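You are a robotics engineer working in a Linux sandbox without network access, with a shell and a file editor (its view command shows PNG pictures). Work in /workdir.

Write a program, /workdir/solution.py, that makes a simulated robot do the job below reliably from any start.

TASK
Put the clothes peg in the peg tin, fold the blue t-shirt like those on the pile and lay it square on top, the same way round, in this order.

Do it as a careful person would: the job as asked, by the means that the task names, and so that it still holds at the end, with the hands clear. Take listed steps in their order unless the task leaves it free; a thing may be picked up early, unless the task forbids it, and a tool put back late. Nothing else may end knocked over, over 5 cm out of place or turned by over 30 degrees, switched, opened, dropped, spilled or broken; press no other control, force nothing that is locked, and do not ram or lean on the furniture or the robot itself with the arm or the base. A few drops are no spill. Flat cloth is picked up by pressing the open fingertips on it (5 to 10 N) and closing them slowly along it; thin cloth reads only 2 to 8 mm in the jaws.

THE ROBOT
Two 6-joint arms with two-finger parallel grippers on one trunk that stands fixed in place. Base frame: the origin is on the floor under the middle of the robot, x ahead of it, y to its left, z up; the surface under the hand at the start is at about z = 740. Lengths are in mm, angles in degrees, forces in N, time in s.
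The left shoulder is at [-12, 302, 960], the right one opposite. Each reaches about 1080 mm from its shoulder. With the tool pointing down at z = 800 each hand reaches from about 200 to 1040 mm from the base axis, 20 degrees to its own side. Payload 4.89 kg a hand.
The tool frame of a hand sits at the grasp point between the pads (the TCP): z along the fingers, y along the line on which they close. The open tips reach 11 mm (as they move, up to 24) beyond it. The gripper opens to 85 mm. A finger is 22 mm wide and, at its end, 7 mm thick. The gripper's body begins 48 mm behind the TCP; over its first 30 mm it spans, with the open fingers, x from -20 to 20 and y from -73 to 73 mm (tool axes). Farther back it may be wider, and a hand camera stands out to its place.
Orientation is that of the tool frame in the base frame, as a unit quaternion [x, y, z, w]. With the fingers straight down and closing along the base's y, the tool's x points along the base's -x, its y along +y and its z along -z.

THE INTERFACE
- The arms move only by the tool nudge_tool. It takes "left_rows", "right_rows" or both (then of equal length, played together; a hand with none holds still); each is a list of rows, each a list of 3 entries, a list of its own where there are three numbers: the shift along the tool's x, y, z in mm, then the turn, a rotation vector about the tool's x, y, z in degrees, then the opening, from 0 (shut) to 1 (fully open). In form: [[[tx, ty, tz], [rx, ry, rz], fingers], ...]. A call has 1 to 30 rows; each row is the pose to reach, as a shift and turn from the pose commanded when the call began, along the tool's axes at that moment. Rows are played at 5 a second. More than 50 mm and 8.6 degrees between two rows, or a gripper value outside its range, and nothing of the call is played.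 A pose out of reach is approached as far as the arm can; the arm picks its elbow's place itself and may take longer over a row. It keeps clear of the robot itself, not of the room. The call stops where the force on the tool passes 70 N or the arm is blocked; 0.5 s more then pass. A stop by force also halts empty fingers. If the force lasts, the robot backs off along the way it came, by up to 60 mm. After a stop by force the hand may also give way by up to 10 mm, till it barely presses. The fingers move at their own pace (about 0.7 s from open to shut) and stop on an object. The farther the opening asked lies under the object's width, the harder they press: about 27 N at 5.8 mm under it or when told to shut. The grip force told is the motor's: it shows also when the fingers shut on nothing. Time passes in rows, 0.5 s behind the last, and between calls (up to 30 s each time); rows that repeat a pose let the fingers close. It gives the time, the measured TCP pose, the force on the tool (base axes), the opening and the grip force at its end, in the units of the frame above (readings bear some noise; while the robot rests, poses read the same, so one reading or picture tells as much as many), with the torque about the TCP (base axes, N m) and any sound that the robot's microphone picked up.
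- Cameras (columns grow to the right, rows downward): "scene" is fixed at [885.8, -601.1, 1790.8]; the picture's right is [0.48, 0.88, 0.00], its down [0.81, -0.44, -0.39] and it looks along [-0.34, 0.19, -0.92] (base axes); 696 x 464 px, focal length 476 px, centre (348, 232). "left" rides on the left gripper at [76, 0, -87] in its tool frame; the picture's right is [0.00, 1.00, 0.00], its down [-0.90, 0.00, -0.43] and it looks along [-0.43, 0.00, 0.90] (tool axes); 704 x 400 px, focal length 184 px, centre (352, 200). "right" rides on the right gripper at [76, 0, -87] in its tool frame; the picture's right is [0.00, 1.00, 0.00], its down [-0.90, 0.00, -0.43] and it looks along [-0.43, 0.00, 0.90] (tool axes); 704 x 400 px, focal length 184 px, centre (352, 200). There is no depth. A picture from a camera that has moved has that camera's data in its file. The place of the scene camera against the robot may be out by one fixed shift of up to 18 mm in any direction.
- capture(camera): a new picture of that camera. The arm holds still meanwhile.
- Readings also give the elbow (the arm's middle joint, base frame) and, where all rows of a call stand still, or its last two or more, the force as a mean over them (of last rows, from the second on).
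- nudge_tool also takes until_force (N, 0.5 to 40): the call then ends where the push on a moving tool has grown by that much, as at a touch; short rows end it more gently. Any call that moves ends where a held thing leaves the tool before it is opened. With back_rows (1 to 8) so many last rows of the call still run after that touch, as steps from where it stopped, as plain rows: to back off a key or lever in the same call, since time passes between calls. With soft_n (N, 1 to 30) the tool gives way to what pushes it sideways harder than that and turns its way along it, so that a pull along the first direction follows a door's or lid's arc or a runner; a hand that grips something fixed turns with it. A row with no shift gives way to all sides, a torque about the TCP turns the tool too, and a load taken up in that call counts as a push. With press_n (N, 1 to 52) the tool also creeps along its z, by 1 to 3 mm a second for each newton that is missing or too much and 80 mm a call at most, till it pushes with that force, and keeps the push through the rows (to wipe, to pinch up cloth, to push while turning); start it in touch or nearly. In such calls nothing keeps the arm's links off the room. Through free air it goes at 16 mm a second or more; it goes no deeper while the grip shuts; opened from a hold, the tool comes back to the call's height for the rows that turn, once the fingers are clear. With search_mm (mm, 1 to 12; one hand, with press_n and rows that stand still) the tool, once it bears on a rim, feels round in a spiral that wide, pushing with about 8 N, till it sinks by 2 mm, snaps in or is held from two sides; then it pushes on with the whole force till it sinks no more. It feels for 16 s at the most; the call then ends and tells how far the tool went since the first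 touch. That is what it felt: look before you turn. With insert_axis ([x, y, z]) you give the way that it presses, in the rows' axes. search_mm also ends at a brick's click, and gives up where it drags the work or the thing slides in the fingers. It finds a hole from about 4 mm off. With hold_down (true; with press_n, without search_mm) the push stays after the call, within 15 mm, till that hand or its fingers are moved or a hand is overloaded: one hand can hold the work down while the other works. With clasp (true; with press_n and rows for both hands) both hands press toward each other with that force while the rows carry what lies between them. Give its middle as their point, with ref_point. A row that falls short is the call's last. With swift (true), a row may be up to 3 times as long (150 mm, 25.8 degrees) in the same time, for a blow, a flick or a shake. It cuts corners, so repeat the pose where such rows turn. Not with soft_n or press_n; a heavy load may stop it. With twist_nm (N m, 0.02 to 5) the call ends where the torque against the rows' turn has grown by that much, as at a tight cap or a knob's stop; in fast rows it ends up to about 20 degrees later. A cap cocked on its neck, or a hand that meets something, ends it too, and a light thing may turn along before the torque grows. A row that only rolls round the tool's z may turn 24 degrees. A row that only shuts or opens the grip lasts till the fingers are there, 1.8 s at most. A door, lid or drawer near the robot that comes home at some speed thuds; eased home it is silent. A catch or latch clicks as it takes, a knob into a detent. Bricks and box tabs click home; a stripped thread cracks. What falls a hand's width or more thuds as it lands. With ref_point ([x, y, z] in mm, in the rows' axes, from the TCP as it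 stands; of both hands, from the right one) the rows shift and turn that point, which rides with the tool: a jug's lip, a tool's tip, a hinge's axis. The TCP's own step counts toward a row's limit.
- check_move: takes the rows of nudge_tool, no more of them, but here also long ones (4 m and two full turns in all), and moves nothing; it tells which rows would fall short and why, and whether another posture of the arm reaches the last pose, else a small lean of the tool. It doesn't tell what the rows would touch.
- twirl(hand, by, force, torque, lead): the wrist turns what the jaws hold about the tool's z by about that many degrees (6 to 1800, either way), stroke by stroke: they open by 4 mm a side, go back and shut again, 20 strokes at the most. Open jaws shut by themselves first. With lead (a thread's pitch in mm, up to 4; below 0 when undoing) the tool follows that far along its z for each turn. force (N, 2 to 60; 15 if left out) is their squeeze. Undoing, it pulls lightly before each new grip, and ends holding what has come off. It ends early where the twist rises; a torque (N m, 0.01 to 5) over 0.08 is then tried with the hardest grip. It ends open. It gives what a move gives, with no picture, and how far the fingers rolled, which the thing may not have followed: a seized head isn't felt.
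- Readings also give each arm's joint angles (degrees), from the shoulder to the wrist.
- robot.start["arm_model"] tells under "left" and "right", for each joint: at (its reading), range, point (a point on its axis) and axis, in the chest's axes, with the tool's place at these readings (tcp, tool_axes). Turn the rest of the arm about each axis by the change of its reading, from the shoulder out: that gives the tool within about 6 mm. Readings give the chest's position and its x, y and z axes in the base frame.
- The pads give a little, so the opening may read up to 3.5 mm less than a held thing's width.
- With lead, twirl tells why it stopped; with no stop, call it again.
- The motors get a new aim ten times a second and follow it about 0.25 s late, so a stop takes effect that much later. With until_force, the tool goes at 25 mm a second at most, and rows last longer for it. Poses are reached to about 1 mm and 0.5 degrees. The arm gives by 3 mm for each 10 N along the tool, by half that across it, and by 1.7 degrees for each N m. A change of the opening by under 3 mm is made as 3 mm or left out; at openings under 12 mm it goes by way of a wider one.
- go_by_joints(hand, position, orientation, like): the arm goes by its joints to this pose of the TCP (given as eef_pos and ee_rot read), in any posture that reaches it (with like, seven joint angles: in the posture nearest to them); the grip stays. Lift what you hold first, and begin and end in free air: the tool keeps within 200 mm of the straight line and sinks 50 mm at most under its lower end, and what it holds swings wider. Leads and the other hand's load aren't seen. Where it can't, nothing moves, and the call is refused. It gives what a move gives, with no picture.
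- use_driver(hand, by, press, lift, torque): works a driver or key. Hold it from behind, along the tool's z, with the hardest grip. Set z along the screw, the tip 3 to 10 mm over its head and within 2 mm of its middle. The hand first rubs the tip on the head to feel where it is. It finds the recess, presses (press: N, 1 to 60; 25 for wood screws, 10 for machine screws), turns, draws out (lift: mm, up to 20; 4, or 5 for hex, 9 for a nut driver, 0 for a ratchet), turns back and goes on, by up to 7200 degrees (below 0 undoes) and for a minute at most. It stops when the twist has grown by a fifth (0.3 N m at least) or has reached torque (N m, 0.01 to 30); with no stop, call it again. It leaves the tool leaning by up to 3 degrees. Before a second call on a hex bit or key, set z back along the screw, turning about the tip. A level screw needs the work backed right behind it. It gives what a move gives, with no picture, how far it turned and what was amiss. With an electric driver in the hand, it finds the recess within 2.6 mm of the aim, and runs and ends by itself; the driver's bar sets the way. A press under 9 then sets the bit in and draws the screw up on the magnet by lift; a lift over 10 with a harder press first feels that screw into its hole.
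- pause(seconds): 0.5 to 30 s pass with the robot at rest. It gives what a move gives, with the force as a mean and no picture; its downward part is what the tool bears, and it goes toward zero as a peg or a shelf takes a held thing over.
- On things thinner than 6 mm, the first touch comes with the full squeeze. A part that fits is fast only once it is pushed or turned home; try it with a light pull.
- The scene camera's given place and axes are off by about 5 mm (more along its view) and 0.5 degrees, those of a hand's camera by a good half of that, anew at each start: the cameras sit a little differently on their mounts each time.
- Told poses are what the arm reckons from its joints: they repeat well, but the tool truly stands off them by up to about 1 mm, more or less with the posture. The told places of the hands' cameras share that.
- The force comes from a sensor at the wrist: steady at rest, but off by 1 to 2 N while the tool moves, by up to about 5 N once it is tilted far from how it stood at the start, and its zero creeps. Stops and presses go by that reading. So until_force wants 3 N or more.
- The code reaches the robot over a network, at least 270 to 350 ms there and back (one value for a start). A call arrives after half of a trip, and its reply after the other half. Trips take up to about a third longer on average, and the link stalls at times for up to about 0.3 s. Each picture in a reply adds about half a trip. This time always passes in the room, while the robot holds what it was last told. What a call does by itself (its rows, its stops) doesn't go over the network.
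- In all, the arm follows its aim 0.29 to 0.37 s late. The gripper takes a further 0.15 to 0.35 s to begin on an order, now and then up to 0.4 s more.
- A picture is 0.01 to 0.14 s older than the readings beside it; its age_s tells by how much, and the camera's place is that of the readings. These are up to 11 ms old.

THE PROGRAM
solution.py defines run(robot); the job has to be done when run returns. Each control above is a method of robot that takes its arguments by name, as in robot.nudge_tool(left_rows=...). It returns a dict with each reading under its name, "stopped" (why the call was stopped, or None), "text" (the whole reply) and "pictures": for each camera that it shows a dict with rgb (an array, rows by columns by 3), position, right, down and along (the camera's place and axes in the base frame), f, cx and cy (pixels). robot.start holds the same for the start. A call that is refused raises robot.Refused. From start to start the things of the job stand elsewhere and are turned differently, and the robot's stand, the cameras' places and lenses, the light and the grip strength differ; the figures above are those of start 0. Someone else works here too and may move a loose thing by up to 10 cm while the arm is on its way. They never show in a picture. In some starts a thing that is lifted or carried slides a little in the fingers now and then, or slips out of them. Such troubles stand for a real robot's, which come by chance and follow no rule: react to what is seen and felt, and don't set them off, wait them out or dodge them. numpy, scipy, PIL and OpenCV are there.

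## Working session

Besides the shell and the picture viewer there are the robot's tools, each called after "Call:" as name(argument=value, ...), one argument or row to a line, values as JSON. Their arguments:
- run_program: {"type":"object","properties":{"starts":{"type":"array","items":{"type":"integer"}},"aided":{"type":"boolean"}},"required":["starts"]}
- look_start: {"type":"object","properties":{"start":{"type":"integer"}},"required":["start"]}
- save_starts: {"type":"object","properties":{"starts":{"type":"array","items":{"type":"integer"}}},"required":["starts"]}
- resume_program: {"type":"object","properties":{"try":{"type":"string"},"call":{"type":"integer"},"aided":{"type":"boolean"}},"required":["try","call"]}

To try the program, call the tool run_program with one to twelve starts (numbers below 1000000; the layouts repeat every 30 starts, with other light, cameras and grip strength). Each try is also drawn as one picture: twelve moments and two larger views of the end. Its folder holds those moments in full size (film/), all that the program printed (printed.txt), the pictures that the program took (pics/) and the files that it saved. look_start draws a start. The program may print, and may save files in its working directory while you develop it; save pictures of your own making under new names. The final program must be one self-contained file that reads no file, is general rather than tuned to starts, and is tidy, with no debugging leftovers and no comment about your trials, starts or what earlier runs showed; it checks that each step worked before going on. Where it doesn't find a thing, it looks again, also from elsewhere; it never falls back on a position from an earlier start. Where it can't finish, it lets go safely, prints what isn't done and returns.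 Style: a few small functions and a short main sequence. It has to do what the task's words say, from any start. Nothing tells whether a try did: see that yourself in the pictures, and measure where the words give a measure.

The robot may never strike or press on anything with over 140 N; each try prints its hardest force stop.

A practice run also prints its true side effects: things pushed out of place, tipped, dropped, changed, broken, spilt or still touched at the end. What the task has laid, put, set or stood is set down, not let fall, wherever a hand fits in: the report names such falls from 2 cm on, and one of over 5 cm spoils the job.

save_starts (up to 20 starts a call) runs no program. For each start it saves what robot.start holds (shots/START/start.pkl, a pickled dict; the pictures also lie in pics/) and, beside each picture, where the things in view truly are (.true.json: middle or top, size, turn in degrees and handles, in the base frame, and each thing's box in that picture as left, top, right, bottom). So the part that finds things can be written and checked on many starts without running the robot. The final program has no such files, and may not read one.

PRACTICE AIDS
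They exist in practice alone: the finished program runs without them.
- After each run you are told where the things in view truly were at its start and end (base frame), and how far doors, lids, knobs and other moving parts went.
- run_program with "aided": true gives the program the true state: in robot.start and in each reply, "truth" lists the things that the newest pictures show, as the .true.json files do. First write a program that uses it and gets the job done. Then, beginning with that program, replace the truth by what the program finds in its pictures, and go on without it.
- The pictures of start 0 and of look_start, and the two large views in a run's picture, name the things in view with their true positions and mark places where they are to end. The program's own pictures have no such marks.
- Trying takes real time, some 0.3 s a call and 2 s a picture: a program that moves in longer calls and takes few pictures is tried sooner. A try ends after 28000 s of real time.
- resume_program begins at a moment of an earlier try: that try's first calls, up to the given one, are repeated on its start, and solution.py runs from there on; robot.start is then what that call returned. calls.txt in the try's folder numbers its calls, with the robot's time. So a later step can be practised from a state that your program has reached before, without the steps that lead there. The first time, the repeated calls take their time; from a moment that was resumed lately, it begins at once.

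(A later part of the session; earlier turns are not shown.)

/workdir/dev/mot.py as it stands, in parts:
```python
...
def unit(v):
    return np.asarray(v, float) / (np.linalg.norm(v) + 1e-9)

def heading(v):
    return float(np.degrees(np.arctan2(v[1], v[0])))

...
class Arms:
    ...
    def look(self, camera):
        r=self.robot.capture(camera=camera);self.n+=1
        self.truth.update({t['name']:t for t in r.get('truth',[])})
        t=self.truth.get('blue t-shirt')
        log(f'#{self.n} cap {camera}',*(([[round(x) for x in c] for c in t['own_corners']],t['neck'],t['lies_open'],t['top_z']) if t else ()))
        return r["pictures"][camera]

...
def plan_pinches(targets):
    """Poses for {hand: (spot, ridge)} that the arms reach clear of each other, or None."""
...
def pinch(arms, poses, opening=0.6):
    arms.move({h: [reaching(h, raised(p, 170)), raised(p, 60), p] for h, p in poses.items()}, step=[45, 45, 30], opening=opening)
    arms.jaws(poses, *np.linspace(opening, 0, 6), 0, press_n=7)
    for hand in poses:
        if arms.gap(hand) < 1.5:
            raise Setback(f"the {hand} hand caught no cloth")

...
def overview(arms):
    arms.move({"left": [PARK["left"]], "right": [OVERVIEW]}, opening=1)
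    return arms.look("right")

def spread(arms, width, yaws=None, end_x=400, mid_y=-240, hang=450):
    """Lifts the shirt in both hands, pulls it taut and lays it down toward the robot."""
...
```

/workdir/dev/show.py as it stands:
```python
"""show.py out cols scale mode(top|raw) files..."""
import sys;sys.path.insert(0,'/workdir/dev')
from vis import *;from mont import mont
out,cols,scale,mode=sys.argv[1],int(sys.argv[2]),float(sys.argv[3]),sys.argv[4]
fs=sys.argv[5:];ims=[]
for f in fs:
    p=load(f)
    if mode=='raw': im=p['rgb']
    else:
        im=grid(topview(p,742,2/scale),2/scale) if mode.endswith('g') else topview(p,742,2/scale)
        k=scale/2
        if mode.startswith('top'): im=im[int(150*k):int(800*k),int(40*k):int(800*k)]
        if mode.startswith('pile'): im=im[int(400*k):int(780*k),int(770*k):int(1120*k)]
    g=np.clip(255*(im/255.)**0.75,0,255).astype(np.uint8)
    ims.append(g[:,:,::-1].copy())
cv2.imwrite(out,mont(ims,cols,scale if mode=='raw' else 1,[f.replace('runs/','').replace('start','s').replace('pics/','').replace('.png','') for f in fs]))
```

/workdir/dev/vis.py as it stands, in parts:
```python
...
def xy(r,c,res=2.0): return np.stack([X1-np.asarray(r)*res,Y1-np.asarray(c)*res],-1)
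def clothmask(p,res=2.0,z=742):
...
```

Call:
run_program(
  starts=[0,1,2,3,4,5,6,7,10,13,14,18],
  aided=true,
)

```text
start 0: the program ran to its end; ended at 170 s after 51 calls; force stops 0; side effects: none; picture: runs/008_start0/film.png
truly, at the start (base frame, mm): clothes peg middle [554.0, -98.0, 748.0], turned -100.0 degrees; peg tin middle [722.0, -810.0, 765.0], turned -93.0 degrees; blue t-shirt middle [557.0, -367.0, 774.0], its own corners (two of the hem, then the upper outer ends) [[565.0, -323.0, 741.0], [585.0, -374.0, 742.0], [568.0, -483.0, 741.0], [500.0, -327.0, 741.0]], the middle of its top edge [557.0, -396.0, 796.0], 18% lying open; folded t-shirt middle [496.0, -799.0, 771.0], turned -95.0 degrees; folded t-shirt middle [498.0, -803.0, 750.0], turned -96.0 degrees; coffee jug middle [827.0, 200.0, 975.0], turned 0.0 degrees
truly, at the end (base frame, mm): clothes peg middle [719.0, -811.0, 752.0], turned -101.0 degrees; peg tin middle [722.0, -810.0, 765.0], turned -93.0 degrees; blue t-shirt middle [440.0, -247.0, 749.0], its own corners (two of the hem, then the upper outer ends) [[428.0, -197.0, 743.0], [411.0, -10.0, 758.0], [630.0, -149.0, 741.0], [387.0, -477.0, 768.0]], the middle of its top edge [535.0, -385.0, 742.0], 57% lying open; coffee jug middle [827.0, 200.0, 975.0], turned 0.0 degrees; tablet dish middle [690.0, 395.0, 910.0], turned 180.0 degrees
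truly, parts that move: radio tuning knob turns from 0 (shut) to 270 (open) degrees: 0 at the start, 0 to 0 on the way, 0 at the end; radio volume knob turns from 0 (shut) to 270 (open) degrees: 0 at the start, 0 to 0 on the way, 0 at the end

start 1: the program ran to its end; ended at 199 s after 60 calls; force stops 0; side effects: none; picture: runs/008_start1/film.png
truly, at the start (base frame, mm): clothes peg middle [564.0, -149.0, 748.0], turned -67.0 degrees; peg tin middle [724.0, -800.0, 765.0], turned -90.0 degrees; blue t-shirt middle [561.0, -371.0, 772.0], its own corners (two of the hem, then the upper outer ends) [[482.0, -375.0, 741.0], [554.0, -367.0, 741.0], [610.0, -469.0, 741.0], [506.0, -294.0, 741.0]], the middle of its top edge [645.0, -394.0, 745.0], 20% lying open; folded t-shirt middle [484.0, -789.0, 771.0], turned -89.0 degrees; folded t-shirt middle [487.0, -787.0, 750.0], turned -90.0 degrees; coffee jug middle [827.0, 200.0, 975.0], turned 0.0 degrees
truly, at the end (base frame, mm): clothes peg middle [723.0, -801.0, 752.0], turned -67.0 degrees; peg tin middle [724.0, -800.0, 765.0], turned -90.0 degrees; blue t-shirt middle [479.0, -238.0, 746.0], its own corners (two of the hem, then the upper outer ends) [[391.0, 24.0, 744.0], [574.0, -188.0, 758.0], [409.0, -494.0, 757.0], [655.0, -127.0, 749.0]], the middle of its top edge [572.0, -373.0, 742.0], 60% lying open; coffee jug middle [827.0, 200.0, 975.0], turned 0.0 degrees; tablet dish middle [690.0, 395.0, 910.0], turned 180.0 degrees
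truly, parts that move: radio tuning knob turns from 0 (shut) to 270 (open) degrees: 0 at the start, 0 to 0 on the way, 0 at the end; radio volume knob turns from 0 (shut) to 270 (open) degrees: 0 at the start, 0 to 0 on the way, 0 at the end

start 2: the program ran to its end; ended at 161 s after 51 calls; force stops 0; side effects: none; picture: runs/008_start2/film.png
truly, at the start (base frame, mm): clothes peg middle [525.0, -93.0, 748.0], turned -115.0 degrees; peg tin middle [723.0, -745.0, 765.0], turned -80.0 degrees; blue t-shirt middle [555.0, -389.0, 772.0], its own corners (two of the hem, then the upper outer ends) [[634.0, -385.0, 741.0], [562.0, -393.0, 741.0], [506.0, -291.0, 741.0], [610.0, -466.0, 741.0]], the middle of its top edge [471.0, -366.0, 745.0], 21% lying open; folded t-shirt middle [502.0, -779.0, 771.0], turned -86.0 degrees; folded t-shirt middle [507.0, -776.0, 750.0], turned -87.0 degrees
truly, at the end (base frame, mm): clothes peg middle [726.0, -741.0, 752.0], turned -117.0 degrees; peg tin middle [723.0, -745.0, 765.0], turned -80.0 degrees; blue t-shirt middle [457.0, -282.0, 748.0], its own corners (two of the hem, then the upper outer ends) [[610.0, -462.0, 745.0], [670.0, -148.0, 748.0], [400.0, -42.0, 744.0], [398.0, -470.0, 762.0]], the middle of its top edge [467.0, -275.0, 746.0], 63% lying open; coffee jug middle [827.0, 200.0, 975.0], turned 0.0 degrees; tablet dish middle [690.0, 395.0, 910.0], turned 180.0 degrees
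truly, parts that move: radio tuning knob turns from 0 (shut) to 270 (open) degrees: 0 at the start, 0 to 0 on the way, 0 at the end; radio volume knob turns from 0 (shut) to 270 (open) degrees: 0 at the start, 0 to 0 on the way, 0 at the end

start 3: the program ran to its end; ended at 169 s after 51 calls; force stops 0; side effects: none; picture: runs/008_start3/film.png
truly, at the start (base frame, mm): clothes peg middle [548.0, -90.0, 748.0], turned -67.0 degrees; peg tin middle [718.0, -754.0, 765.0], turned -99.0 degrees; blue t-shirt middle [555.0, -389.0, 772.0], its own corners (two of the hem, then the upper outer ends) [[634.0, -385.0, 741.0], [562.0, -393.0, 741.0], [506.0, -291.0, 741.0], [610.0, -466.0, 741.0]], the middle of its top edge [471.0, -366.0, 745.0], 21% lying open; folded t-shirt middle [497.0, -839.0, 771.0], turned -86.0 degrees; coffee jug middle [827.0, 200.0, 975.0], turned 0.0 degrees; folded t-shirt middle [501.0, -835.0, 750.0], turned -87.0 degrees
truly, at the end (base frame, mm): clothes peg middle [721.0, -753.0, 752.0], turned -67.0 degrees; peg tin middle [718.0, -754.0, 765.0], turned -99.0 degrees; blue t-shirt middle [471.0, -277.0, 747.0], its own corners (two of the hem, then the upper outer ends) [[544.0, -242.0, 751.0], [385.0, -19.0, 756.0], [673.0, -174.0, 746.0], [388.0, -471.0, 764.0]], the middle of its top edge [571.0, -410.0, 742.0], 61% lying open; coffee jug middle [827.0, 200.0, 975.0], turned 0.0 degrees; tablet dish middle [690.0, 395.0, 910.0], turned 180.0 degrees
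truly, parts that move: radio tuning knob turns from 0 (shut) to 270 (open) degrees: 0 at the start, 0 to 0 on the way, 0 at the end; radio volume knob turns from 0 (shut) to 270 (open) degrees: 0 at the start, 0 to 0 on the way, 0 at the end

start 4: the program ran to its end; ended at 164 s after 53 calls; force stops 1, the hardest at 70 N; side effects: none; picture: runs/008_start4/film.png
truly, at the start (base frame, mm): clothes peg middle [518.0, -81.0, 748.0], turned -108.0 degrees; peg tin middle [722.0, -768.0, 765.0], turned -82.0 degrees; blue t-shirt middle [559.0, -393.0, 774.0], its own corners (two of the hem, then the upper outer ends) [[551.0, -437.0, 741.0], [531.0, -386.0, 742.0], [548.0, -277.0, 741.0], [616.0, -433.0, 741.0]], the middle of its top edge [559.0, -364.0, 796.0], 18% lying open; coffee jug middle [827.0, 200.0, 975.0], turned 0.0 degrees; radio tuning knob middle [949.0, 141.0, 956.0], turned to 0.0 degrees (shut 0.0, open 270.0); folded t-shirt middle [496.0, -786.0, 771.0], turned -92.0 degrees; folded t-shirt middle [498.0, -787.0, 750.0], turned -93.0 degrees; radio volume knob middle [949.0, 188.0, 956.0], turned to 0.0 degrees (shut 0.0, open 270.0); tablet dish middle [690.0, 395.0, 910.0], turned 180.0 degrees
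truly, at the end (base frame, mm): clothes peg middle [725.0, -766.0, 752.0], turned -108.0 degrees; peg tin middle [722.0, -768.0, 765.0], turned -82.0 degrees; blue t-shirt middle [513.0, -232.0, 746.0], its own corners (two of the hem, then the upper outer ends) [[696.0, -379.0, 742.0], [714.0, -91.0, 761.0], [412.0, 0.0, 756.0], [438.0, -458.0, 747.0]], the middle of its top edge [506.0, -222.0, 746.0], 69% lying open; coffee jug middle [827.0, 200.0, 975.0], turned 0.0 degrees; tablet dish middle [690.0, 395.0, 910.0], turned 180.0 degrees
truly, parts that move: radio tuning knob turns from 0 (shut) to 270 (open) degrees: 0 at the start, 0 to 0 on the way, 0 at the end; radio volume knob turns from 0 (shut) to 270 (open) degrees: 0 at the start, 0 to 0 on the way, 0 at the end

start 5: the program ran to its end; ended at 172 s after 51 calls; force stops 0; side effects: none; picture: runs/008_start5/film.png
truly, at the start (base frame, mm): clothes peg middle [552.0, -140.0, 748.0], turned -81.0 degrees; peg tin middle [721.0, -800.0, 765.0], turned -85.0 degrees; blue t-shirt middle [561.0, -371.0, 772.0], its own corners (two of the hem, then the upper outer ends) [[482.0, -375.0, 741.0], [554.0, -367.0, 741.0], [610.0, -469.0, 741.0], [506.0, -294.0, 741.0]], the middle of its top edge [645.0, -394.0, 745.0], 20% lying open; folded t-shirt middle [498.0, -812.0, 771.0], turned -93.0 degrees; folded t-shirt middle [500.0, -815.0, 750.0], turned -94.0 degrees; coffee jug middle [827.0, 200.0, 975.0], turned 0.0 degrees
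truly, at the end (base frame, mm): clothes peg middle [720.0, -802.0, 752.0], turned -81.0 degrees; peg tin middle [721.0, -800.0, 765.0], turned -85.0 degrees; blue t-shirt middle [472.0, -234.0, 746.0], its own corners (two of the hem, then the upper outer ends) [[671.0, -91.0, 742.0], [664.0, -398.0, 744.0], [383.0, -467.0, 752.0], [407.0, 13.0, 750.0]], the middle of its top edge [467.0, -232.0, 742.0], 69% lying open; coffee jug middle [827.0, 200.0, 975.0], turned 0.0 degrees; tablet dish middle [690.0, 395.0, 910.0], turned 180.0 degrees
truly, parts that move: radio tuning knob turns from 0 (shut) to 270 (open) degrees: 0 at the start, 0 to 0 on the way, 0 at the end; radio volume knob turns from 0 (shut) to 270 (open) degrees: 0 at the start, 0 to 0 on the way, 0 at the end

start 6: the program ran to its end; ended at 166 s after 51 calls; force stops 0; side effects: none; picture: runs/008_start6/film.png
truly, at the start (base frame, mm): clothes peg middle [517.0, -83.0, 748.0], turned -63.0 degrees; peg tin middle [718.0, -786.0, 765.0], turned -98.0 degrees; blue t-shirt middle [557.0, -367.0, 774.0], its own corners (two of the hem, then the upper outer ends) [[565.0, -323.0, 741.0], [585.0, -374.0, 742.0], [568.0, -483.0, 741.0], [500.0, -327.0, 741.0]], the middle of its top edge [557.0, -396.0, 796.0], 18% lying open; coffee jug middle [827.0, 200.0, 975.0], turned 0.0 degrees; folded t-shirt middle [502.0, -806.0, 771.0], turned -95.0 degrees; folded t-shirt middle [504.0, -810.0, 750.0], turned -96.0 degrees
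truly, at the end (base frame, mm): clothes peg middle [716.0, -789.0, 752.0], turned -64.0 degrees; peg tin middle [718.0, -786.0, 765.0], turned -98.0 degrees; blue t-shirt middle [540.0, -249.0, 748.0], its own corners (two of the hem, then the upper outer ends) [[384.0, -102.0, 760.0], [356.0, -355.0, 755.0], [619.0, -395.0, 741.0], [584.0, -97.0, 741.0]], the middle of its top edge [723.0, -237.0, 742.0], 71% lying open; coffee jug middle [827.0, 200.0, 975.0], turned 0.0 degrees; tablet dish middle [690.0, 395.0, 910.0], turned 180.0 degrees
truly, parts that move: radio tuning knob turns from 0 (shut) to 270 (open) degrees: 0 at the start, 0 to 0 on the way, 0 at the end; radio volume knob turns from 0 (shut) to 270 (open) degrees: 0 at the start, 0 to 0 on the way, 0 at the end

start 7: the program ran to its end; ended at 215 s after 58 calls; force stops 0; side effects: none; picture: runs/008_start7/film.png
truly, at the start (base frame, mm): clothes peg middle [528.0, -119.0, 748.0], turned -97.0 degrees; peg tin middle [718.0, -787.0, 765.0], turned -105.0 degrees; blue t-shirt middle [561.0, -371.0, 772.0], its own corners (two of the hem, then the upper outer ends) [[482.0, -375.0, 741.0], [554.0, -367.0, 741.0], [610.0, -469.0, 741.0], [506.0, -294.0, 741.0]], the middle of its top edge [645.0, -394.0, 745.0], 20% lying open; folded t-shirt middle [498.0, -811.0, 771.0], turned -88.0 degrees; folded t-shirt middle [502.0, -810.0, 750.0], turned -89.0 degrees; coffee jug middle [827.0, 200.0, 975.0], turned 0.0 degrees; tablet dish middle [690.0, 395.0, 910.0], turned 180.0 degrees
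truly, at the end (base frame, mm): clothes peg middle [716.0, -789.0, 752.0], turned -98.0 degrees; peg tin middle [718.0, -787.0, 765.0], turned -105.0 degrees; blue t-shirt middle [492.0, -243.0, 746.0], its own corners (two of the hem, then the upper outer ends) [[394.0, -498.0, 751.0], [576.0, -284.0, 757.0], [392.0, 14.0, 758.0], [688.0, -351.0, 751.0]], the middle of its top edge [593.0, -110.0, 742.0], 66% lying open; coffee jug middle [827.0, 200.0, 975.0], turned 0.0 degrees; tablet dish middle [690.0, 395.0, 910.0], turned 180.0 degrees
truly, parts that move: radio tuning knob turns from 0 (shut) to 270 (open) degrees: 0 at the start, 0 to 0 on the way, 0 at the end; radio volume knob turns from 0 (shut) to 270 (open) degrees: 0 at the start, 0 to 0 on the way, 0 at the end

start 10: the program ran to its end; ended at 221 s after 65 calls; force stops 0; side effects: none; picture: runs/008_start10/film.png
truly, at the start (base frame, mm): clothes peg middle [549.0, -59.0, 748.0], turned -88.0 degrees; peg tin middle [713.0, -731.0, 765.0], turned -85.0 degrees; blue t-shirt middle [555.0, -389.0, 772.0], its own corners (two of the hem, then the upper outer ends) [[634.0, -385.0, 741.0], [562.0, -393.0, 741.0], [506.0, -291.0, 741.0], [610.0, -466.0, 741.0]], the middle of its top edge [471.0, -366.0, 745.0], 21% lying open; coffee jug middle [827.0, 200.0, 975.0], turned 0.0 degrees
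truly, at the end (base frame, mm): clothes peg middle [714.0, -732.0, 752.0], turned -88.0 degrees; peg tin middle [713.0, -731.0, 765.0], turned -85.0 degrees; blue t-shirt middle [499.0, -253.0, 746.0], its own corners (two of the hem, then the upper outer ends) [[416.0, -494.0, 782.0], [456.0, -250.0, 744.0], [407.0, -5.0, 750.0], [703.0, -370.0, 744.0]], the middle of its top edge [624.0, -130.0, 743.0], 65% lying open; coffee jug middle [827.0, 200.0, 975.0], turned 0.0 degrees; tablet dish middle [690.0, 395.0, 910.0], turned 180.0 degrees
truly, parts that move: radio tuning knob turns from 0 (shut) to 270 (open) degrees: 0 at the start, 0 to 0 on the way, 0 at the end; radio volume knob turns from 0 (shut) to 270 (open) degrees: 0 at the start, 0 to 0 on the way, 0 at the end

start 13: the program ran to its end; ended at 169 s after 54 calls; force stops 0; side effects: none; picture: runs/008_start13/film.png
truly, at the start (base frame, mm): clothes peg middle [526.0, -74.0, 748.0], turned -64.0 degrees; peg tin middle [718.0, -758.0, 765.0], turned -97.0 degrees; blue t-shirt middle [557.0, -367.0, 774.0], its own corners (two of the hem, then the upper outer ends) [[565.0, -323.0, 741.0], [585.0, -374.0, 742.0], [567.0, -483.0, 741.0], [500.0, -327.0, 741.0]], the middle of its top edge [557.0, -397.0, 796.0], 18% lying open; coffee jug middle [827.0, 200.0, 975.0], turned 0.0 degrees; folded t-shirt middle [509.0, -836.0, 771.0], turned -89.0 degrees; folded t-shirt middle [512.0, -835.0, 750.0], turned -90.0 degrees; radio tuning knob middle [949.0, 141.0, 956.0], turned to 0.0 degrees (shut 0.0, open 270.0); radio volume knob middle [949.0, 188.0, 956.0], turned to 0.0 degrees (shut 0.0, open 270.0); tablet dish middle [690.0, 395.0, 910.0], turned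 180.0 degrees
truly, at the end (base frame, mm): clothes peg middle [720.0, -756.0, 752.0], turned -64.0 degrees; peg tin middle [718.0, -758.0, 765.0], turned -97.0 degrees; blue t-shirt middle [507.0, -256.0, 746.0], its own corners (two of the hem, then the upper outer ends) [[404.0, 4.0, 742.0], [583.0, -219.0, 747.0], [421.0, -502.0, 749.0], [692.0, -130.0, 742.0]], the middle of its top edge [619.0, -382.0, 742.0], 65% lying open; coffee jug middle [827.0, 200.0, 975.0], turned 0.0 degrees; tablet dish middle [690.0, 395.0, 910.0], turned 180.0 degrees
truly, parts that move: radio tuning knob turns from 0 (shut) to 270 (open) degrees: 0 at the start, 0 to 0 on the way, 0 at the end; radio volume knob turns from 0 (shut) to 270 (open) degrees: 0 at the start, 0 to 0 on the way, 0 at the end

start 14: the program ran to its end; ended at 175 s after 50 calls; force stops 0; side effects: none; picture: runs/008_start14/film.png
truly, at the start (base frame, mm): clothes peg middle [551.0, -54.0, 748.0], turned -80.0 degrees; peg tin middle [712.0, -771.0, 765.0], turned -96.0 degrees; blue t-shirt middle [559.0, -393.0, 774.0], its own corners (two of the hem, then the upper outer ends) [[551.0, -437.0, 741.0], [531.0, -386.0, 742.0], [548.0, -277.0, 741.0], [616.0, -433.0, 741.0]], the middle of its top edge [559.0, -364.0, 796.0], 18% lying open; coffee jug middle [827.0, 200.0, 975.0], turned 0.0 degrees; folded t-shirt middle [488.0, -800.0, 771.0], turned -93.0 degrees; folded t-shirt middle [490.0, -802.0, 750.0], turned -94.0 degrees
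truly, at the end (base frame, mm): clothes peg middle [708.0, -771.0, 752.0], turned -81.0 degrees; peg tin middle [712.0, -771.0, 765.0], turned -96.0 degrees; blue t-shirt middle [487.0, -218.0, 746.0], its own corners (two of the hem, then the upper outer ends) [[687.0, -57.0, 751.0], [689.0, -361.0, 747.0], [398.0, -469.0, 758.0], [400.0, 24.0, 761.0]], the middle of its top edge [459.0, -226.0, 748.0], 72% lying open; coffee jug middle [827.0, 200.0, 975.0], turned 0.0 degrees; tablet dish middle [690.0, 395.0, 910.0], turned 180.0 degrees
truly, parts that move: radio tuning knob turns from 0 (shut) to 270 (open) degrees: 0 at the start, 0 to 0 on the way, 0 at the end; radio volume knob turns from 0 (shut) to 270 (open) degrees: 0 at the start, 0 to 0 on the way, 0 at the end

start 18: the program ran to its end; ended at 180 s after 50 calls; force stops 0; side effects: none; picture: runs/008_start18/film.png
truly, at the start (base frame, mm): clothes peg middle [522.0, -123.0, 748.0], turned -88.0 degrees; peg tin middle [721.0, -736.0, 765.0], turned -85.0 degrees; blue t-shirt middle [558.0, -393.0, 774.0], its own corners (two of the hem, then the upper outer ends) [[551.0, -437.0, 741.0], [531.0, -386.0, 742.0], [548.0, -278.0, 741.0], [616.0, -433.0, 741.0]], the middle of its top edge [559.0, -364.0, 796.0], 18% lying open; folded t-shirt middle [502.0, -777.0, 771.0], turned -92.0 degrees; folded t-shirt middle [504.0, -778.0, 750.0], turned -93.0 degrees; coffee jug middle [827.0, 200.0, 975.0], turned 0.0 degrees
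truly, at the end (base frame, mm): clothes peg middle [719.0, -740.0, 752.0], turned -88.0 degrees; peg tin middle [721.0, -736.0, 765.0], turned -85.0 degrees; blue t-shirt middle [489.0, -252.0, 747.0], its own corners (two of the hem, then the upper outer ends) [[402.0, 15.0, 749.0], [517.0, -202.0, 755.0], [383.0, -499.0, 748.0], [690.0, -136.0, 747.0]], the middle of its top edge [608.0, -380.0, 742.0], 67% lying open; coffee jug middle [827.0, 200.0, 975.0], turned 0.0 degrees; tablet dish middle [690.0, 395.0, 910.0], turned 180.0 degrees
truly, parts that move: radio tuning knob turns from 0 (shut) to 270 (open) degrees: 0 at the start, 0 to 0 on the way, 0 at the end; radio volume knob turns from 0 (shut) to 270 (open) degrees: 0 at the start, 0 to 0 on the way, 0 at the end
```

```bash
cd /workdir; for d in runs/008_*; do echo $d; grep -E 'PAIR|SETB|width|cap right' $d/log.txt | sed -E 's/.*\] ([0-9.]+ [0-9.]+)$/(\1)/; s/\[np.*//' | cut -c1-90| tr '\n' ' '; tail -2 $d/log.txt | head -1 | cut -c1-20; done
```

```text
runs/008_start0
(0.18 857.0) (0.18 857.0) width 384.20000000000005 (0.54 794.0) PAIR 1 0 hem  width 245.20000000000005 (0.53 782.0) PAIR 1 3 side  width 437.3 (0.56 776.0) PAIR 1 3 side  width 465.9 (0.57 782.0) #50 [1136 t=169]  l 
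runs/008_start1
(0.2 851.0) (0.2 851.0) width 352.40000000000003 (0.37 794.0) width 270.20000000000005 (0.35 780.0) width 443.09999999999997 (0.59 766.0) PAIR 0 2 side  width 478.0 (0.6 769.0) #59 [1217 t=198]  l 
runs/008_start10
(0.21 851.0) (0.21 851.0) width 285.6 (0.39 794.0) width 299.0 (0.42 799.0) width 453.2 (0.32 780.0) width 435.4 (0.65 782.0) #64 [1321 t=220]  l 
runs/008_start13
(0.18 857.0) (0.18 857.0) width 325.0 (0.52 795.0) PAIR 1 3 side  width 318.9 (0.52 785.0) PAIR 0 2 side  SETBACK stopped in row 15 (left hand): the held thing left the tool; the commanded pose is (0.22 822.0) width 467.4 (0.65 783.0) #53 [1142 t=168]  l 
runs/008_start14
(0.18 857.0) (0.18 857.0) width 381.9 (0.54 789.0) PAIR 3 2 tip  width 432.4 (0.74 769.0) PAIR 3 2 tip  width 472.0 (0.74 766.0) PAIR 3 2 tip  width 485.29999999999995 (0.72 767.0) #49 [1056 t=175]  l 
runs/008_start18
(0.18 857.0) (0.18 857.0) width 395.09999999999997 (0.57 784.0) PAIR 0 2 side  width 477.6 (0.64 774.0) PAIR 0 2 side  width 474.5 (0.65 773.0) PAIR 0 2 side  width 477.5 (0.67 767.0) #49 [1050 t=179]  l 
runs/008_start2
(0.21 851.0) (0.21 851.0) width 429.3 (0.52 775.0) PAIR 2 3 tip  width 398.0 (0.61 784.0) PAIR 2 3 tip  width 402.8 (0.63 781.0) PAIR 2 3 tip  width 403.7 (0.63 783.0) #50 [1031 t=161]  l 
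runs/008_start3
(0.21 851.0) (0.21 851.0) width 430.2 (0.54 780.0) PAIR 1 3 side  width 427.2 (0.57 796.0) PAIR 1 3 side  width 436.0 (0.58 789.0) PAIR 1 3 side  width 436.7 (0.61 779.0) #50 [1160 t=168]  l 
runs/008_start4
(0.18 857.0) (0.18 857.0) width 348.4 (0.45 788.0) PAIR 1 3 side  width 371.59999999999997 (0.39 790.0) SETBACK stopped in row 4 (right hand): the force on the tool passed its limit at 70 N (the (0.39 790.0) width 450.59999999999997 (0.69 774.0) #52 [960 t=163]  l [
runs/008_start5
(0.2 851.0) (0.2 851.0) width 460.79999999999995 (0.69 770.0) PAIR 3 2 tip  width 456.5 (0.7 766.0) PAIR 3 2 tip  width 462.20000000000005 (0.7 768.0) PAIR 3 2 tip  width 466.79999999999995 (0.69 763.0) #50 [974 t=171]  l [
runs/008_start6
(0.18 857.0) (0.18 857.0) width 429.40000000000003 (0.73 767.0) PAIR 0 1 hem  width 256.79999999999995 (0.76 781.0) PAIR 0 1 hem  width 270.8 (0.72 776.0) PAIR 0 1 hem  width 248.2 (0.71 782.0) #50 [953 t=166]  l [
runs/008_start7
(0.2 851.0) (0.2 851.0) width 364.3 (0.32 796.0) width 399.4 (0.41 776.0) width 408.3 (0.73 766.0) PAIR 2 0 side  width 477.6 (0.66 765.0) #57 [1309 t=214]  l 
```

```bash
cd /workdir; python3 dev/show.py dev/m1.png 8 0.62 top $(for s in 0 1 2 3 4 5 6 7 10 13 14 18; do ls runs/008_start$s/pics/*right.png | tail -4; done); grep -B6 -A2 SETB runs/008_start4/log.txt | cut -c1-220
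```

```text
#30 [577 t=93]  l [398, -52, 775, 75, 0, 0] F[-0.2, 0.1, 0.5] g51.7/0 r [401, -431, 774, -77, 0, 0] F[0.4, 0.6, 0.8] g51.7/0 
#31 [587 t=95]  l [398, -52, 945, 75, 0, 0] F[0.0, 0.3, 0.0] g51.7/0 r [401, -430, 944, -77, 0, 0] F[0.3, 0.8, 0.6] g51.7/0 
#32 [589 t=99]  l [422, 130, 1129, 0, 0, 0] F[0.0, -0.1, -0.5] g85.1/0 r [620, -279, 1212, 0, 0, 0] F[0.5, 0.9, 0.6] g85.1/0 
#33 cap right [[551, -208, 742], [400, -42, 770], [348, -82, 741], [408, -448, 747]] [461.0, -256.0, 755.0] 0.39 790.0
#34 [600 t=104]  r [385, -448, 764, 79, 0, 0] F[0.4, 0.1, 1.7] g51.3/0 
#35 [617 t=107] {'press_n': 7} r [384, -449, 764, 79, 0, 0] F[0.6, 0.8, 2.4] g11.2/1 stopped in row 4 (right hand): the force on the tool passed its limit at 70 N (t
SETBACK stopped in row 4 (right hand): the force on the tool passed its limit at 70 N (the readings are from after the stop); the commanded pose is now the measured one
#36 [626 t=109]  l [422, 130, 1129, 0, 0, 0] F[-0.1, -0.1, 0.3] g85.1/0 r [385, -449, 764, 79, 0, 0] F[-0.3, 0.6, 1.7] g84.7/0 
#37 [627 t=111]  l [422, 130, 1299, 0, 0, 0] F[-0.2, 0.3, 0.0] g85.1/0 r [384, -448, 934, 79, 0, 0] F[0.7, 1.4, 0.7] g84.7/0 
```

View /workdir/dev/m1.png

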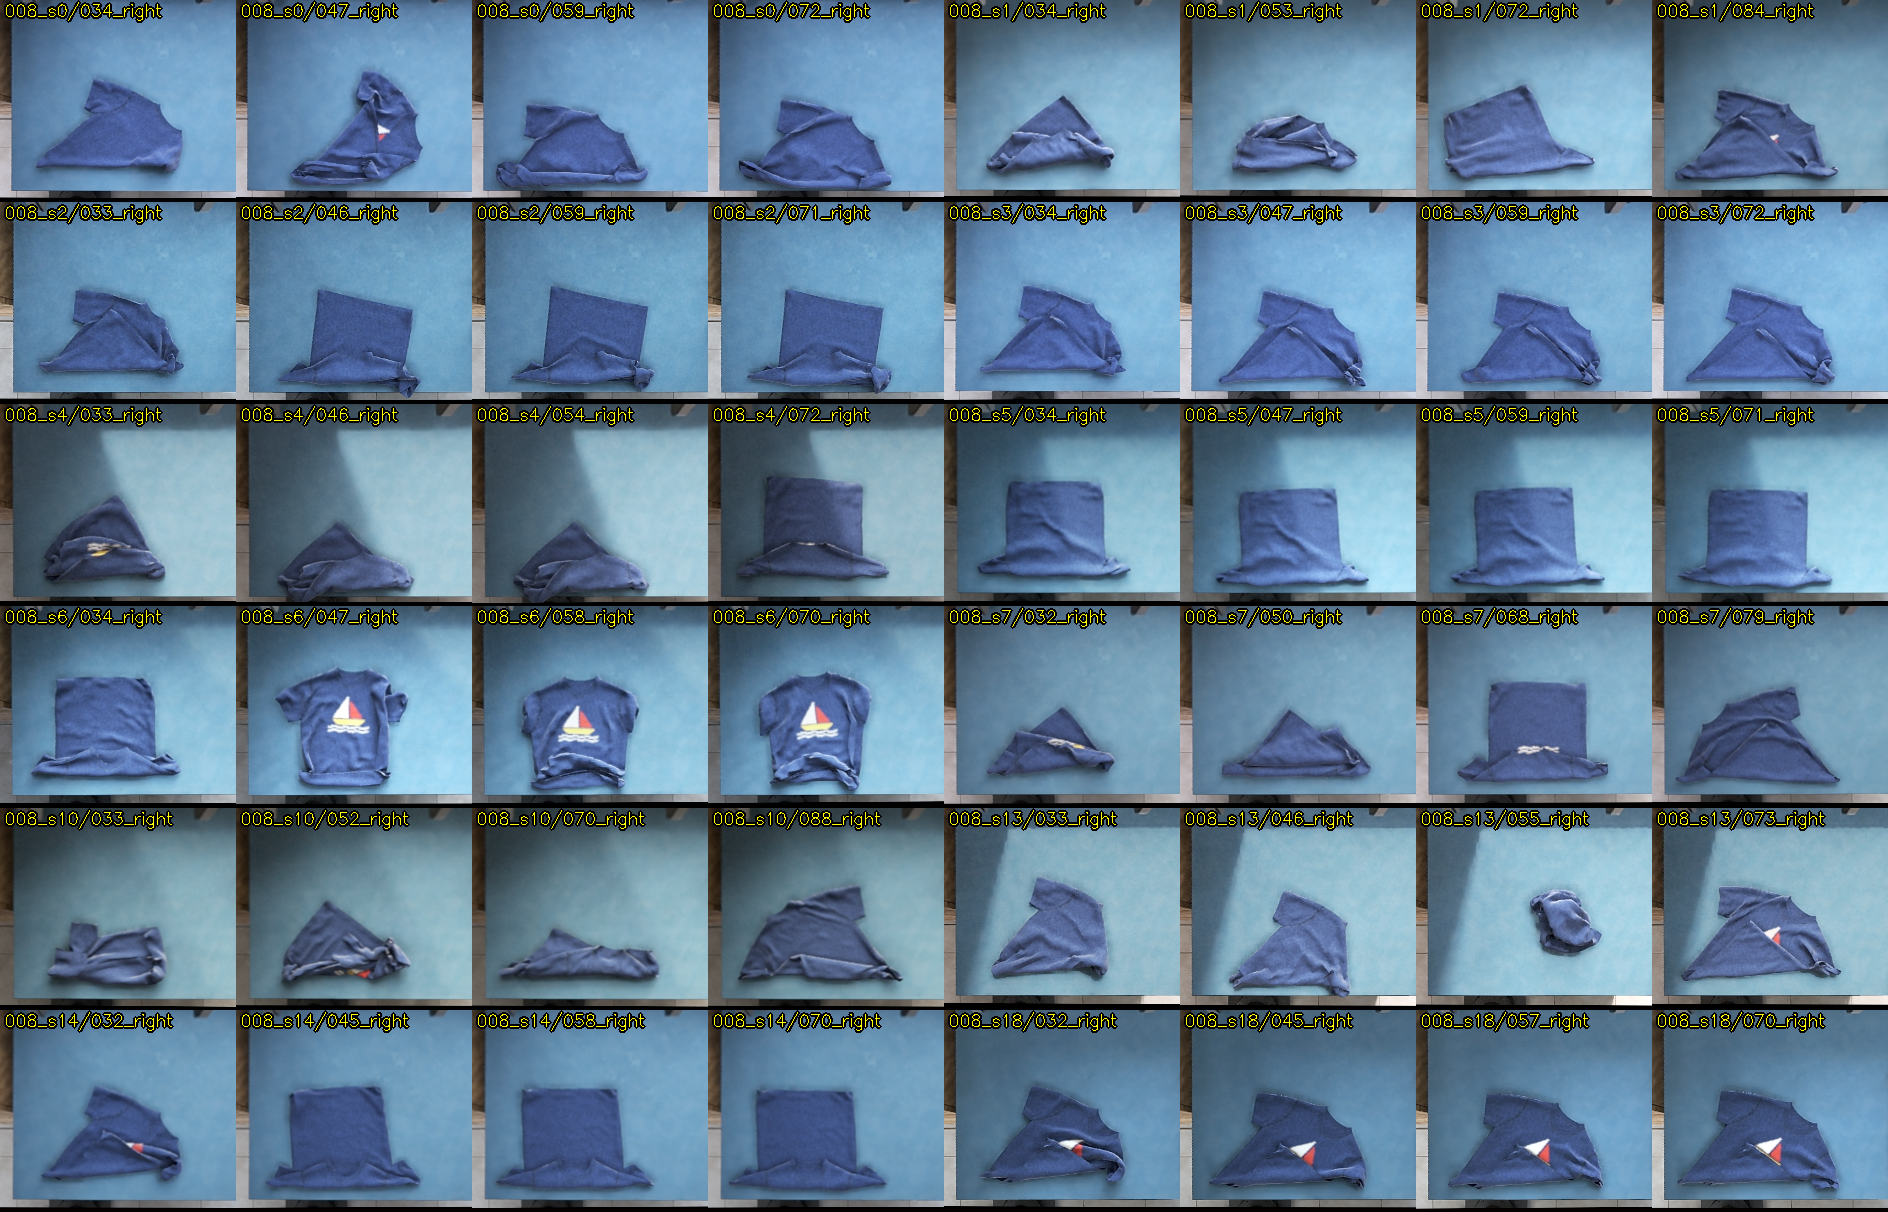

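```bash
cd /workdir; sed -n '20,26p' runs/008_start18/log.txt | cut -c1-200; sed -n '20,26p' runs/008_start18/calls.txt; cat runs/008_start*/log.txt | grep -B1 press_n | grep -v '^--' | sed -E 's/\{.*\}//' | cut -c1-150 | head -24
cat > dev/exp.py <<'E'
from mot import *
from vis import *
def mask(p):
    p=dict(p);p['rgb']=p['rgb'].copy();p['rgb'][228:]=0
    return clothmask(p)[0]
def tip(m,d):
    P=xy(*np.nonzero(m)); s=P@d
    k=(s>s.max()-26)&(s<s.max()-12)&(np.linalg.norm(P-P[s.argmax()],axis=1)<40)
    return P[k].mean(0),heading(d)
def corner(m,c):
    P=xy(*np.nonzero(m)); k=np.linalg.norm(P-c[:2],axis=1)<60
    d=unit(P[k].mean(0)-c[:2]) if k.any() else np.array([1,0])
    return np.array(c[:2])+18*d,heading(d)
E
cat > solution.py <<'E'
import sys; sys.path.insert(0,'/workdir/dev')
from exp import *
def run(robot):
    a=Arms(robot)
    m=mask(a.look('right'))
    C=np.array(a.truth['blue t-shirt']['own_corners'])
    pinch(a,plan_pinches({'left':corner(m,C[0]),'right':corner(m,C[3])}))
    spread(a,280,hang=470,end_x=380)
    m=mask(overview(a));a.look('scene')
    C=np.array(a.truth['blue t-shirt']['own_corners'])
    pinch(a,plan_pinches({'left':corner(m,C[1]),'right':corner(m,C[2])}))
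    spread(a,280,hang=470,end_x=380)
    m=mask(overview(a));a.look('scene')
E
```

```text
#19 [296 t=61]  l [429, -39, 774, -97, 0, 0] F[0.7, -1.3, 0.7] g4.3/19 r [430, -439, 775, -91, 0, 0] F[0.7, 1.0, 1.9] g4.8/14 
#20 [312 t=63]  l [429, -39, 774, -97, 0, 0] F[0.5, -0.1, 0.4] g51.2/0 r [430, -438, 774, -91, 0, 0] F[-0.1, -0.2, 0.6] g51.2/0 
#21 [324 t=65]  l [429, -39, 944, -97, 0, 0] F[0.1, 0.7, -0.7] g51.2/0 r [430, -438, 944, -91, 0, 0] F[0.2, 0.0, 0.0] g51.2/0 
#22 [326 t=68]  l [421, 129, 1131, 0, 0, 0] F[0.3, 0.6, -0.3] g85.3/0 r [622, -281, 1212, 0, 0, 0] F[-0.3, 0.2, -0.3] g85.3/0 
#23 cap right [[427, -24, 755], [530, -232, 757], [406, -418, 753], [703, -197, 749]] [582.0, -415.0, 749.0] 0.57 784.0
PAIR 0 2 side [np.float32(0.0), np.float32(38.7758), np.float32(0.0), np.float32(1.91)]
#24 [335 t=73]  l [427, -43, 767, -83, 0, 0] F[0.1, 0.3, 0.4] g51.2/0 r [421, -424, 768, -20, 0, 0] F[0.1, 0.3, 0.7] g51.2/0 
20 62.8 s nudge_tool
21 64.7 s nudge_tool
22 68.3 s nudge_tool
23 68.6 s capture
24 73.2 s nudge_tool
25 86.5 s nudge_tool
26 90.1 s nudge_tool
#11 [29 t=29]  r [477, -331, 767, -30, 0, 0] F[-0.7, 0.2, 1.7] g51.2/0 
#12 [73 t=33]  r [478, -331, 769, -30, 0, 0] F[0.8, 1.3, 8.0] g8.5/18 
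#16 [223 t=47]  l [608, -233, 767, -90, 0, 0] F[0.0, -0.1, 0.1] g51.2/0 
#17 [328 t=55]  l [608, -233, 767, -90, 0, 0] F[-0.4, -0.3, 6.9] g6.0/15 
#25 [507 t=79]  l [440, -62, 766, -62, 0, 0] F[-0.2, -0.4, 0.3] g51.2/0 r [601, -238, 767, -87, 0, 0] F[-0.3, 0.8, 0.9] g51.2/0 
#26 [546 t=83]  l [441, -62, 766, -62, 0, 0] F[0.9, 0.2, 8.2] g6.0/18 r [601, -238, 768, -87, 0, 0] F[-2.1, 2.7, 5.4] g4.8/16 
#34 [687 t=108]  l [394, -126, 765, 79, 0, 0] F[0.3, -0.1, 0.4] g51.2/0 r [703, -328, 768, 22, 0, 0] F[0.0, 0.5, 0.7] g51.2/0 
#35 [722 t=113]  l [395, -127, 766, 79, 0, 0] F[1.0, 0.6, 6.9] g5.5/20 r [703, -328, 766, 22, 0, 0] F[0.4, 0.0, 6.7] g4.0/27 
#43 [900 t=138]  l [399, -4, 765, 57, 0, 1] F[-0.5, -0.4, 0.2] g51.2/0 r [401, -436, 765, -79, 0, 1] F[-0.6, 0.8, 0.8] g51.2/0 
#44 [990 t=147]  l [399, -4, 765, 57, 0, 0] F[1.0, -0.3, 7.1] g4.0/26 r [402, -436, 766, -79, 0, 1] F[0.0, 0.6, 7.0] g6.8/14 
#11 [25 t=29]  r [502, -294, 766, -54, 0, 0] F[-0.2, 0.2, 1.7] g50.9/0 
#12 [55 t=33]  r [502, -295, 768, -55, 0, 0] F[0.5, -1.0, 6.5] g5.2/33 
#16 [158 t=46]  l [570, -241, 766, -90, 0, 0] F[0.4, 0.2, 1.9] g51.1/1 
#17 [235 t=54]  l [570, -242, 768, -90, 0, 0] F[-1.2, -0.1, 6.8] g7.6/5 
#25 [385 t=78]  r [419, -61, 765, -68, 0, 0] F[0.2, -0.3, 0.7] g51.1/0 
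#26 [413 t=82]  r [419, -60, 766, -69, 0, 0] F[-0.7, -1.4, 7.6] g4.0/32 
#29 [527 t=94]  l [530, -301, 769, -90, 0, 0] F[-0.4, 0.5, 3.7] g51.6/1 
#30 [617 t=102]  l [530, -301, 772, -90, 0, 0] F[0.9, 0.6, 6.1] g6.8/18 
#38 [758 t=126]  r [442, -446, 766, 80, 0, 0] F[0.2, 0.1, 0.6] g51.1/0 
#39 [792 t=130]  r [442, -446, 765, 79, 0, 0] F[1.1, 0.0, 8.9] g4.3/32 
#43 [907 t=144]  l [512, -121, 768, -90, 0, 0] F[-0.3, 0.7, 5.0] g51.6/1 
#44 [947 t=147]  l [513, -122, 770, -90, 0, 0] F[0.5, 0.9, 7.0] g6.8/23 
#52 [1070 t=171]  l [571, -9, 766, 50, 0, 0] F[0.7, -0.6, 0.8] g51.1/0 r [434, -451, 766, 84, 0, 0] F[0.7, 0.4, 0.2] g51.1/0 
#53 [1104 t=176]  l [570, -10, 767, 50, 0, 0] F[1.1, -0.1, 6.8] g3.6/33 r [435, -451, 764, 84, 0, 0] F[0.7, -0.5, 6.2] g4.3/33 
```

Call:
resume_program(
  try="008_start18",
  call=22,
  aided=true,
)

```text
start 18: the program ran to its end; ended at 133 s after 21 calls; force stops 0; side effects: none; picture: runs/009_start18/film.png
truly, at the start (base frame, mm): clothes peg middle [522.0, -123.0, 748.0], turned -88.0 degrees; peg tin middle [721.0, -736.0, 765.0], turned -85.0 degrees; blue t-shirt middle [558.0, -393.0, 774.0], its own corners (two of the hem, then the upper outer ends) [[551.0, -437.0, 741.0], [531.0, -386.0, 742.0], [548.0, -278.0, 741.0], [616.0, -433.0, 741.0]], the middle of its top edge [559.0, -364.0, 796.0], 18% lying open; folded t-shirt middle [502.0, -777.0, 771.0], turned -92.0 degrees; folded t-shirt middle [504.0, -778.0, 750.0], turned -93.0 degrees; coffee jug middle [827.0, 200.0, 975.0], turned 0.0 degrees
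truly, at the end (base frame, mm): clothes peg middle [719.0, -740.0, 752.0], turned -88.0 degrees; peg tin middle [721.0, -736.0, 765.0], turned -85.0 degrees; blue t-shirt middle [511.0, -244.0, 744.0], its own corners (two of the hem, then the upper outer ends) [[612.0, 8.0, 742.0], [390.0, -60.0, 750.0], [385.0, -413.0, 757.0], [763.0, -289.0, 741.0]], the middle of its top edge [543.0, -434.0, 742.0], 89% lying open; coffee jug middle [827.0, 200.0, 975.0], turned 0.0 degrees; tablet dish middle [690.0, 395.0, 910.0], turned 180.0 degrees
truly, parts that move: radio tuning knob turns from 0 (shut) to 270 (open) degrees: 0 at the start, 0 to 0 on the way, 0 at the end; radio volume knob turns from 0 (shut) to 270 (open) degrees: 0 at the start, 0 to 0 on the way, 0 at the end
```

```bash
cd /workdir; d=$(ls -d runs/009*); echo $d; cut -c1-200 $d/log.txt; python3 dev/show.py dev/m1.png 2 2.2 topg $(ls $d/pics/*right.png | tail -2)
```

```text
runs/009_start18
#1 cap right [[427, -24, 755], [530, -232, 757], [406, -418, 753], [703, -197, 749]] [582.0, -415.0, 749.0] 0.57 784.0
#2 [5 t=73]  l [427, -44, 766, -84, 0, 0] F[0.2, 0.0, 0.4] g50.8/0 r [685, -202, 767, 19, 0, 0] F[0.3, 0.8, 0.5] g51.2/0 
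#3 [24 t=77] {'press_n': 7} l [427, -44, 764, -84, 0, 0] F[-0.9, 2.3, 7.9] g4.3/21 r [685, -202, 766, 19, 0, 0] F[-1.0, 0.0, 6.6] g4.1/14 
#4 [41 t=81]  l [618, -99, 1257, -143, 9, -14] F[-0.1, 0.1, -0.9] g4.3/20 r [622, -383, 1256, -40, 0, 6] F[0.6, 0.2, -0.7] g4.1/13 
#5 [52 t=84] {'until_force': 3} l [619, -67, 1258, -142, 7, -11] F[0.7, -2.2, 0.0] g4.3/20 r [621, -415, 1258, -40, 0, 5] F[-0.1, 2.5, 0.2] g4.1/13 stopped in row 6 (left hand): the force on the tool 
width 335.59999999999997
#6 [92 t=90]  l [378, -68, 774, -143, 0, 0] F[0.0, -2.5, 0.4] g4.3/21 r [382, -411, 773, -40, 0, -1] F[0.7, 2.6, 0.8] g4.1/13 
#7 [102 t=92]  l [379, -66, 775, -142, 0, 1] F[0.3, 1.2, 0.8] g51.2/0 r [382, -412, 773, -40, 0, 0] F[0.0, -0.1, 0.1] g51.2/0 
#8 [108 t=94]  l [378, -66, 944, -142, 0, 0] F[-0.1, 0.6, -0.2] g51.2/0 r [382, -411, 943, -40, 0, 0] F[-0.4, 0.1, -0.3] g51.2/0 
#9 [111 t=99]  l [421, 129, 1130, 0, 0, 0] F[0.2, 0.4, 0.0] g85.3/0 r [620, -280, 1213, 0, 0, 0] F[0.2, -0.2, -0.3] g85.3/0 
#10 cap right [[384, -48, 767], [581, -8, 747], [755, -273, 743], [379, -403, 759]] [541.0, -417.0, 742.0] 0.81 779.0
#11 cap scene [[384, -48, 767], [581, -8, 747], [755, -273, 743], [379, -403, 759]] [541.0, -417.0, 742.0] 0.81 779.0
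#12 [116 t=103]  l [572, -22, 765, 60, 0, 0] F[0.4, 0.0, 0.5] g51.2/0 r [737, -272, 766, 1, 0, 0] F[0.0, 0.1, 0.1] g50.8/0 
#13 [157 t=113] {'press_n': 7} l [573, -22, 766, 60, 0, 0] F[-1.2, 2.0, 8.2] g3.6/6 r [737, -272, 766, 1, 0, 0] F[-0.9, 0.2, 6.4] g4.1/21 
#14 [173 t=116]  l [621, -100, 1256, 27, 9, -14] F[-0.4, 0.1, -1.0] g3.6/6 r [618, -379, 1257, -32, 0, 6] F[-0.1, 0.3, -1.1] g4.1/20 
#15 [185 t=119] {'until_force': 3} l [621, -59, 1258, 27, 6, -9] F[0.0, -2.6, -0.1] g4.1/6 r [619, -420, 1258, -32, 0, 4] F[-0.1, 2.6, 0.2] g4.1/20 stopped in row 7 (left hand): the force on the tool 
width 348.8
#16 [216 t=126]  l [379, -62, 774, 27, 0, 0] F[0.8, -3.0, 0.3] g4.1/6 r [378, -418, 774, -32, 0, 0] F[0.3, 2.8, 0.6] g4.1/21 
#17 [225 t=128]  l [380, -62, 774, 27, 0, 0] F[0.9, -0.4, 0.0] g51.2/0 r [379, -419, 775, -32, 0, 0] F[0.0, -0.2, 0.1] g51.7/0 
#18 [230 t=130]  l [379, -62, 944, 27, 0, 0] F[1.0, 0.6, -0.2] g51.2/0 r [379, -418, 944, -32, 0, 0] F[-0.7, 0.2, -0.3] g51.7/0 
#19 [231 t=132]  l [419, 129, 1130, 0, 0, 0] F[0.8, 0.0, -0.3] g85.3/0 r [621, -279, 1212, 0, 0, 0] F[-0.6, 0.4, -0.2] g85.3/0 
#20 cap right [[612, 8, 742], [390, -60, 750], [385, -413, 757], [763, -289, 741]] [543.0, -434.0, 742.0] 0.89 768.0
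#21 cap scene [[612, 8, 742], [390, -60, 750], [385, -413, 757], [763, -289, 741]] [543.0, -434.0, 742.0] 0.89 768.0
```

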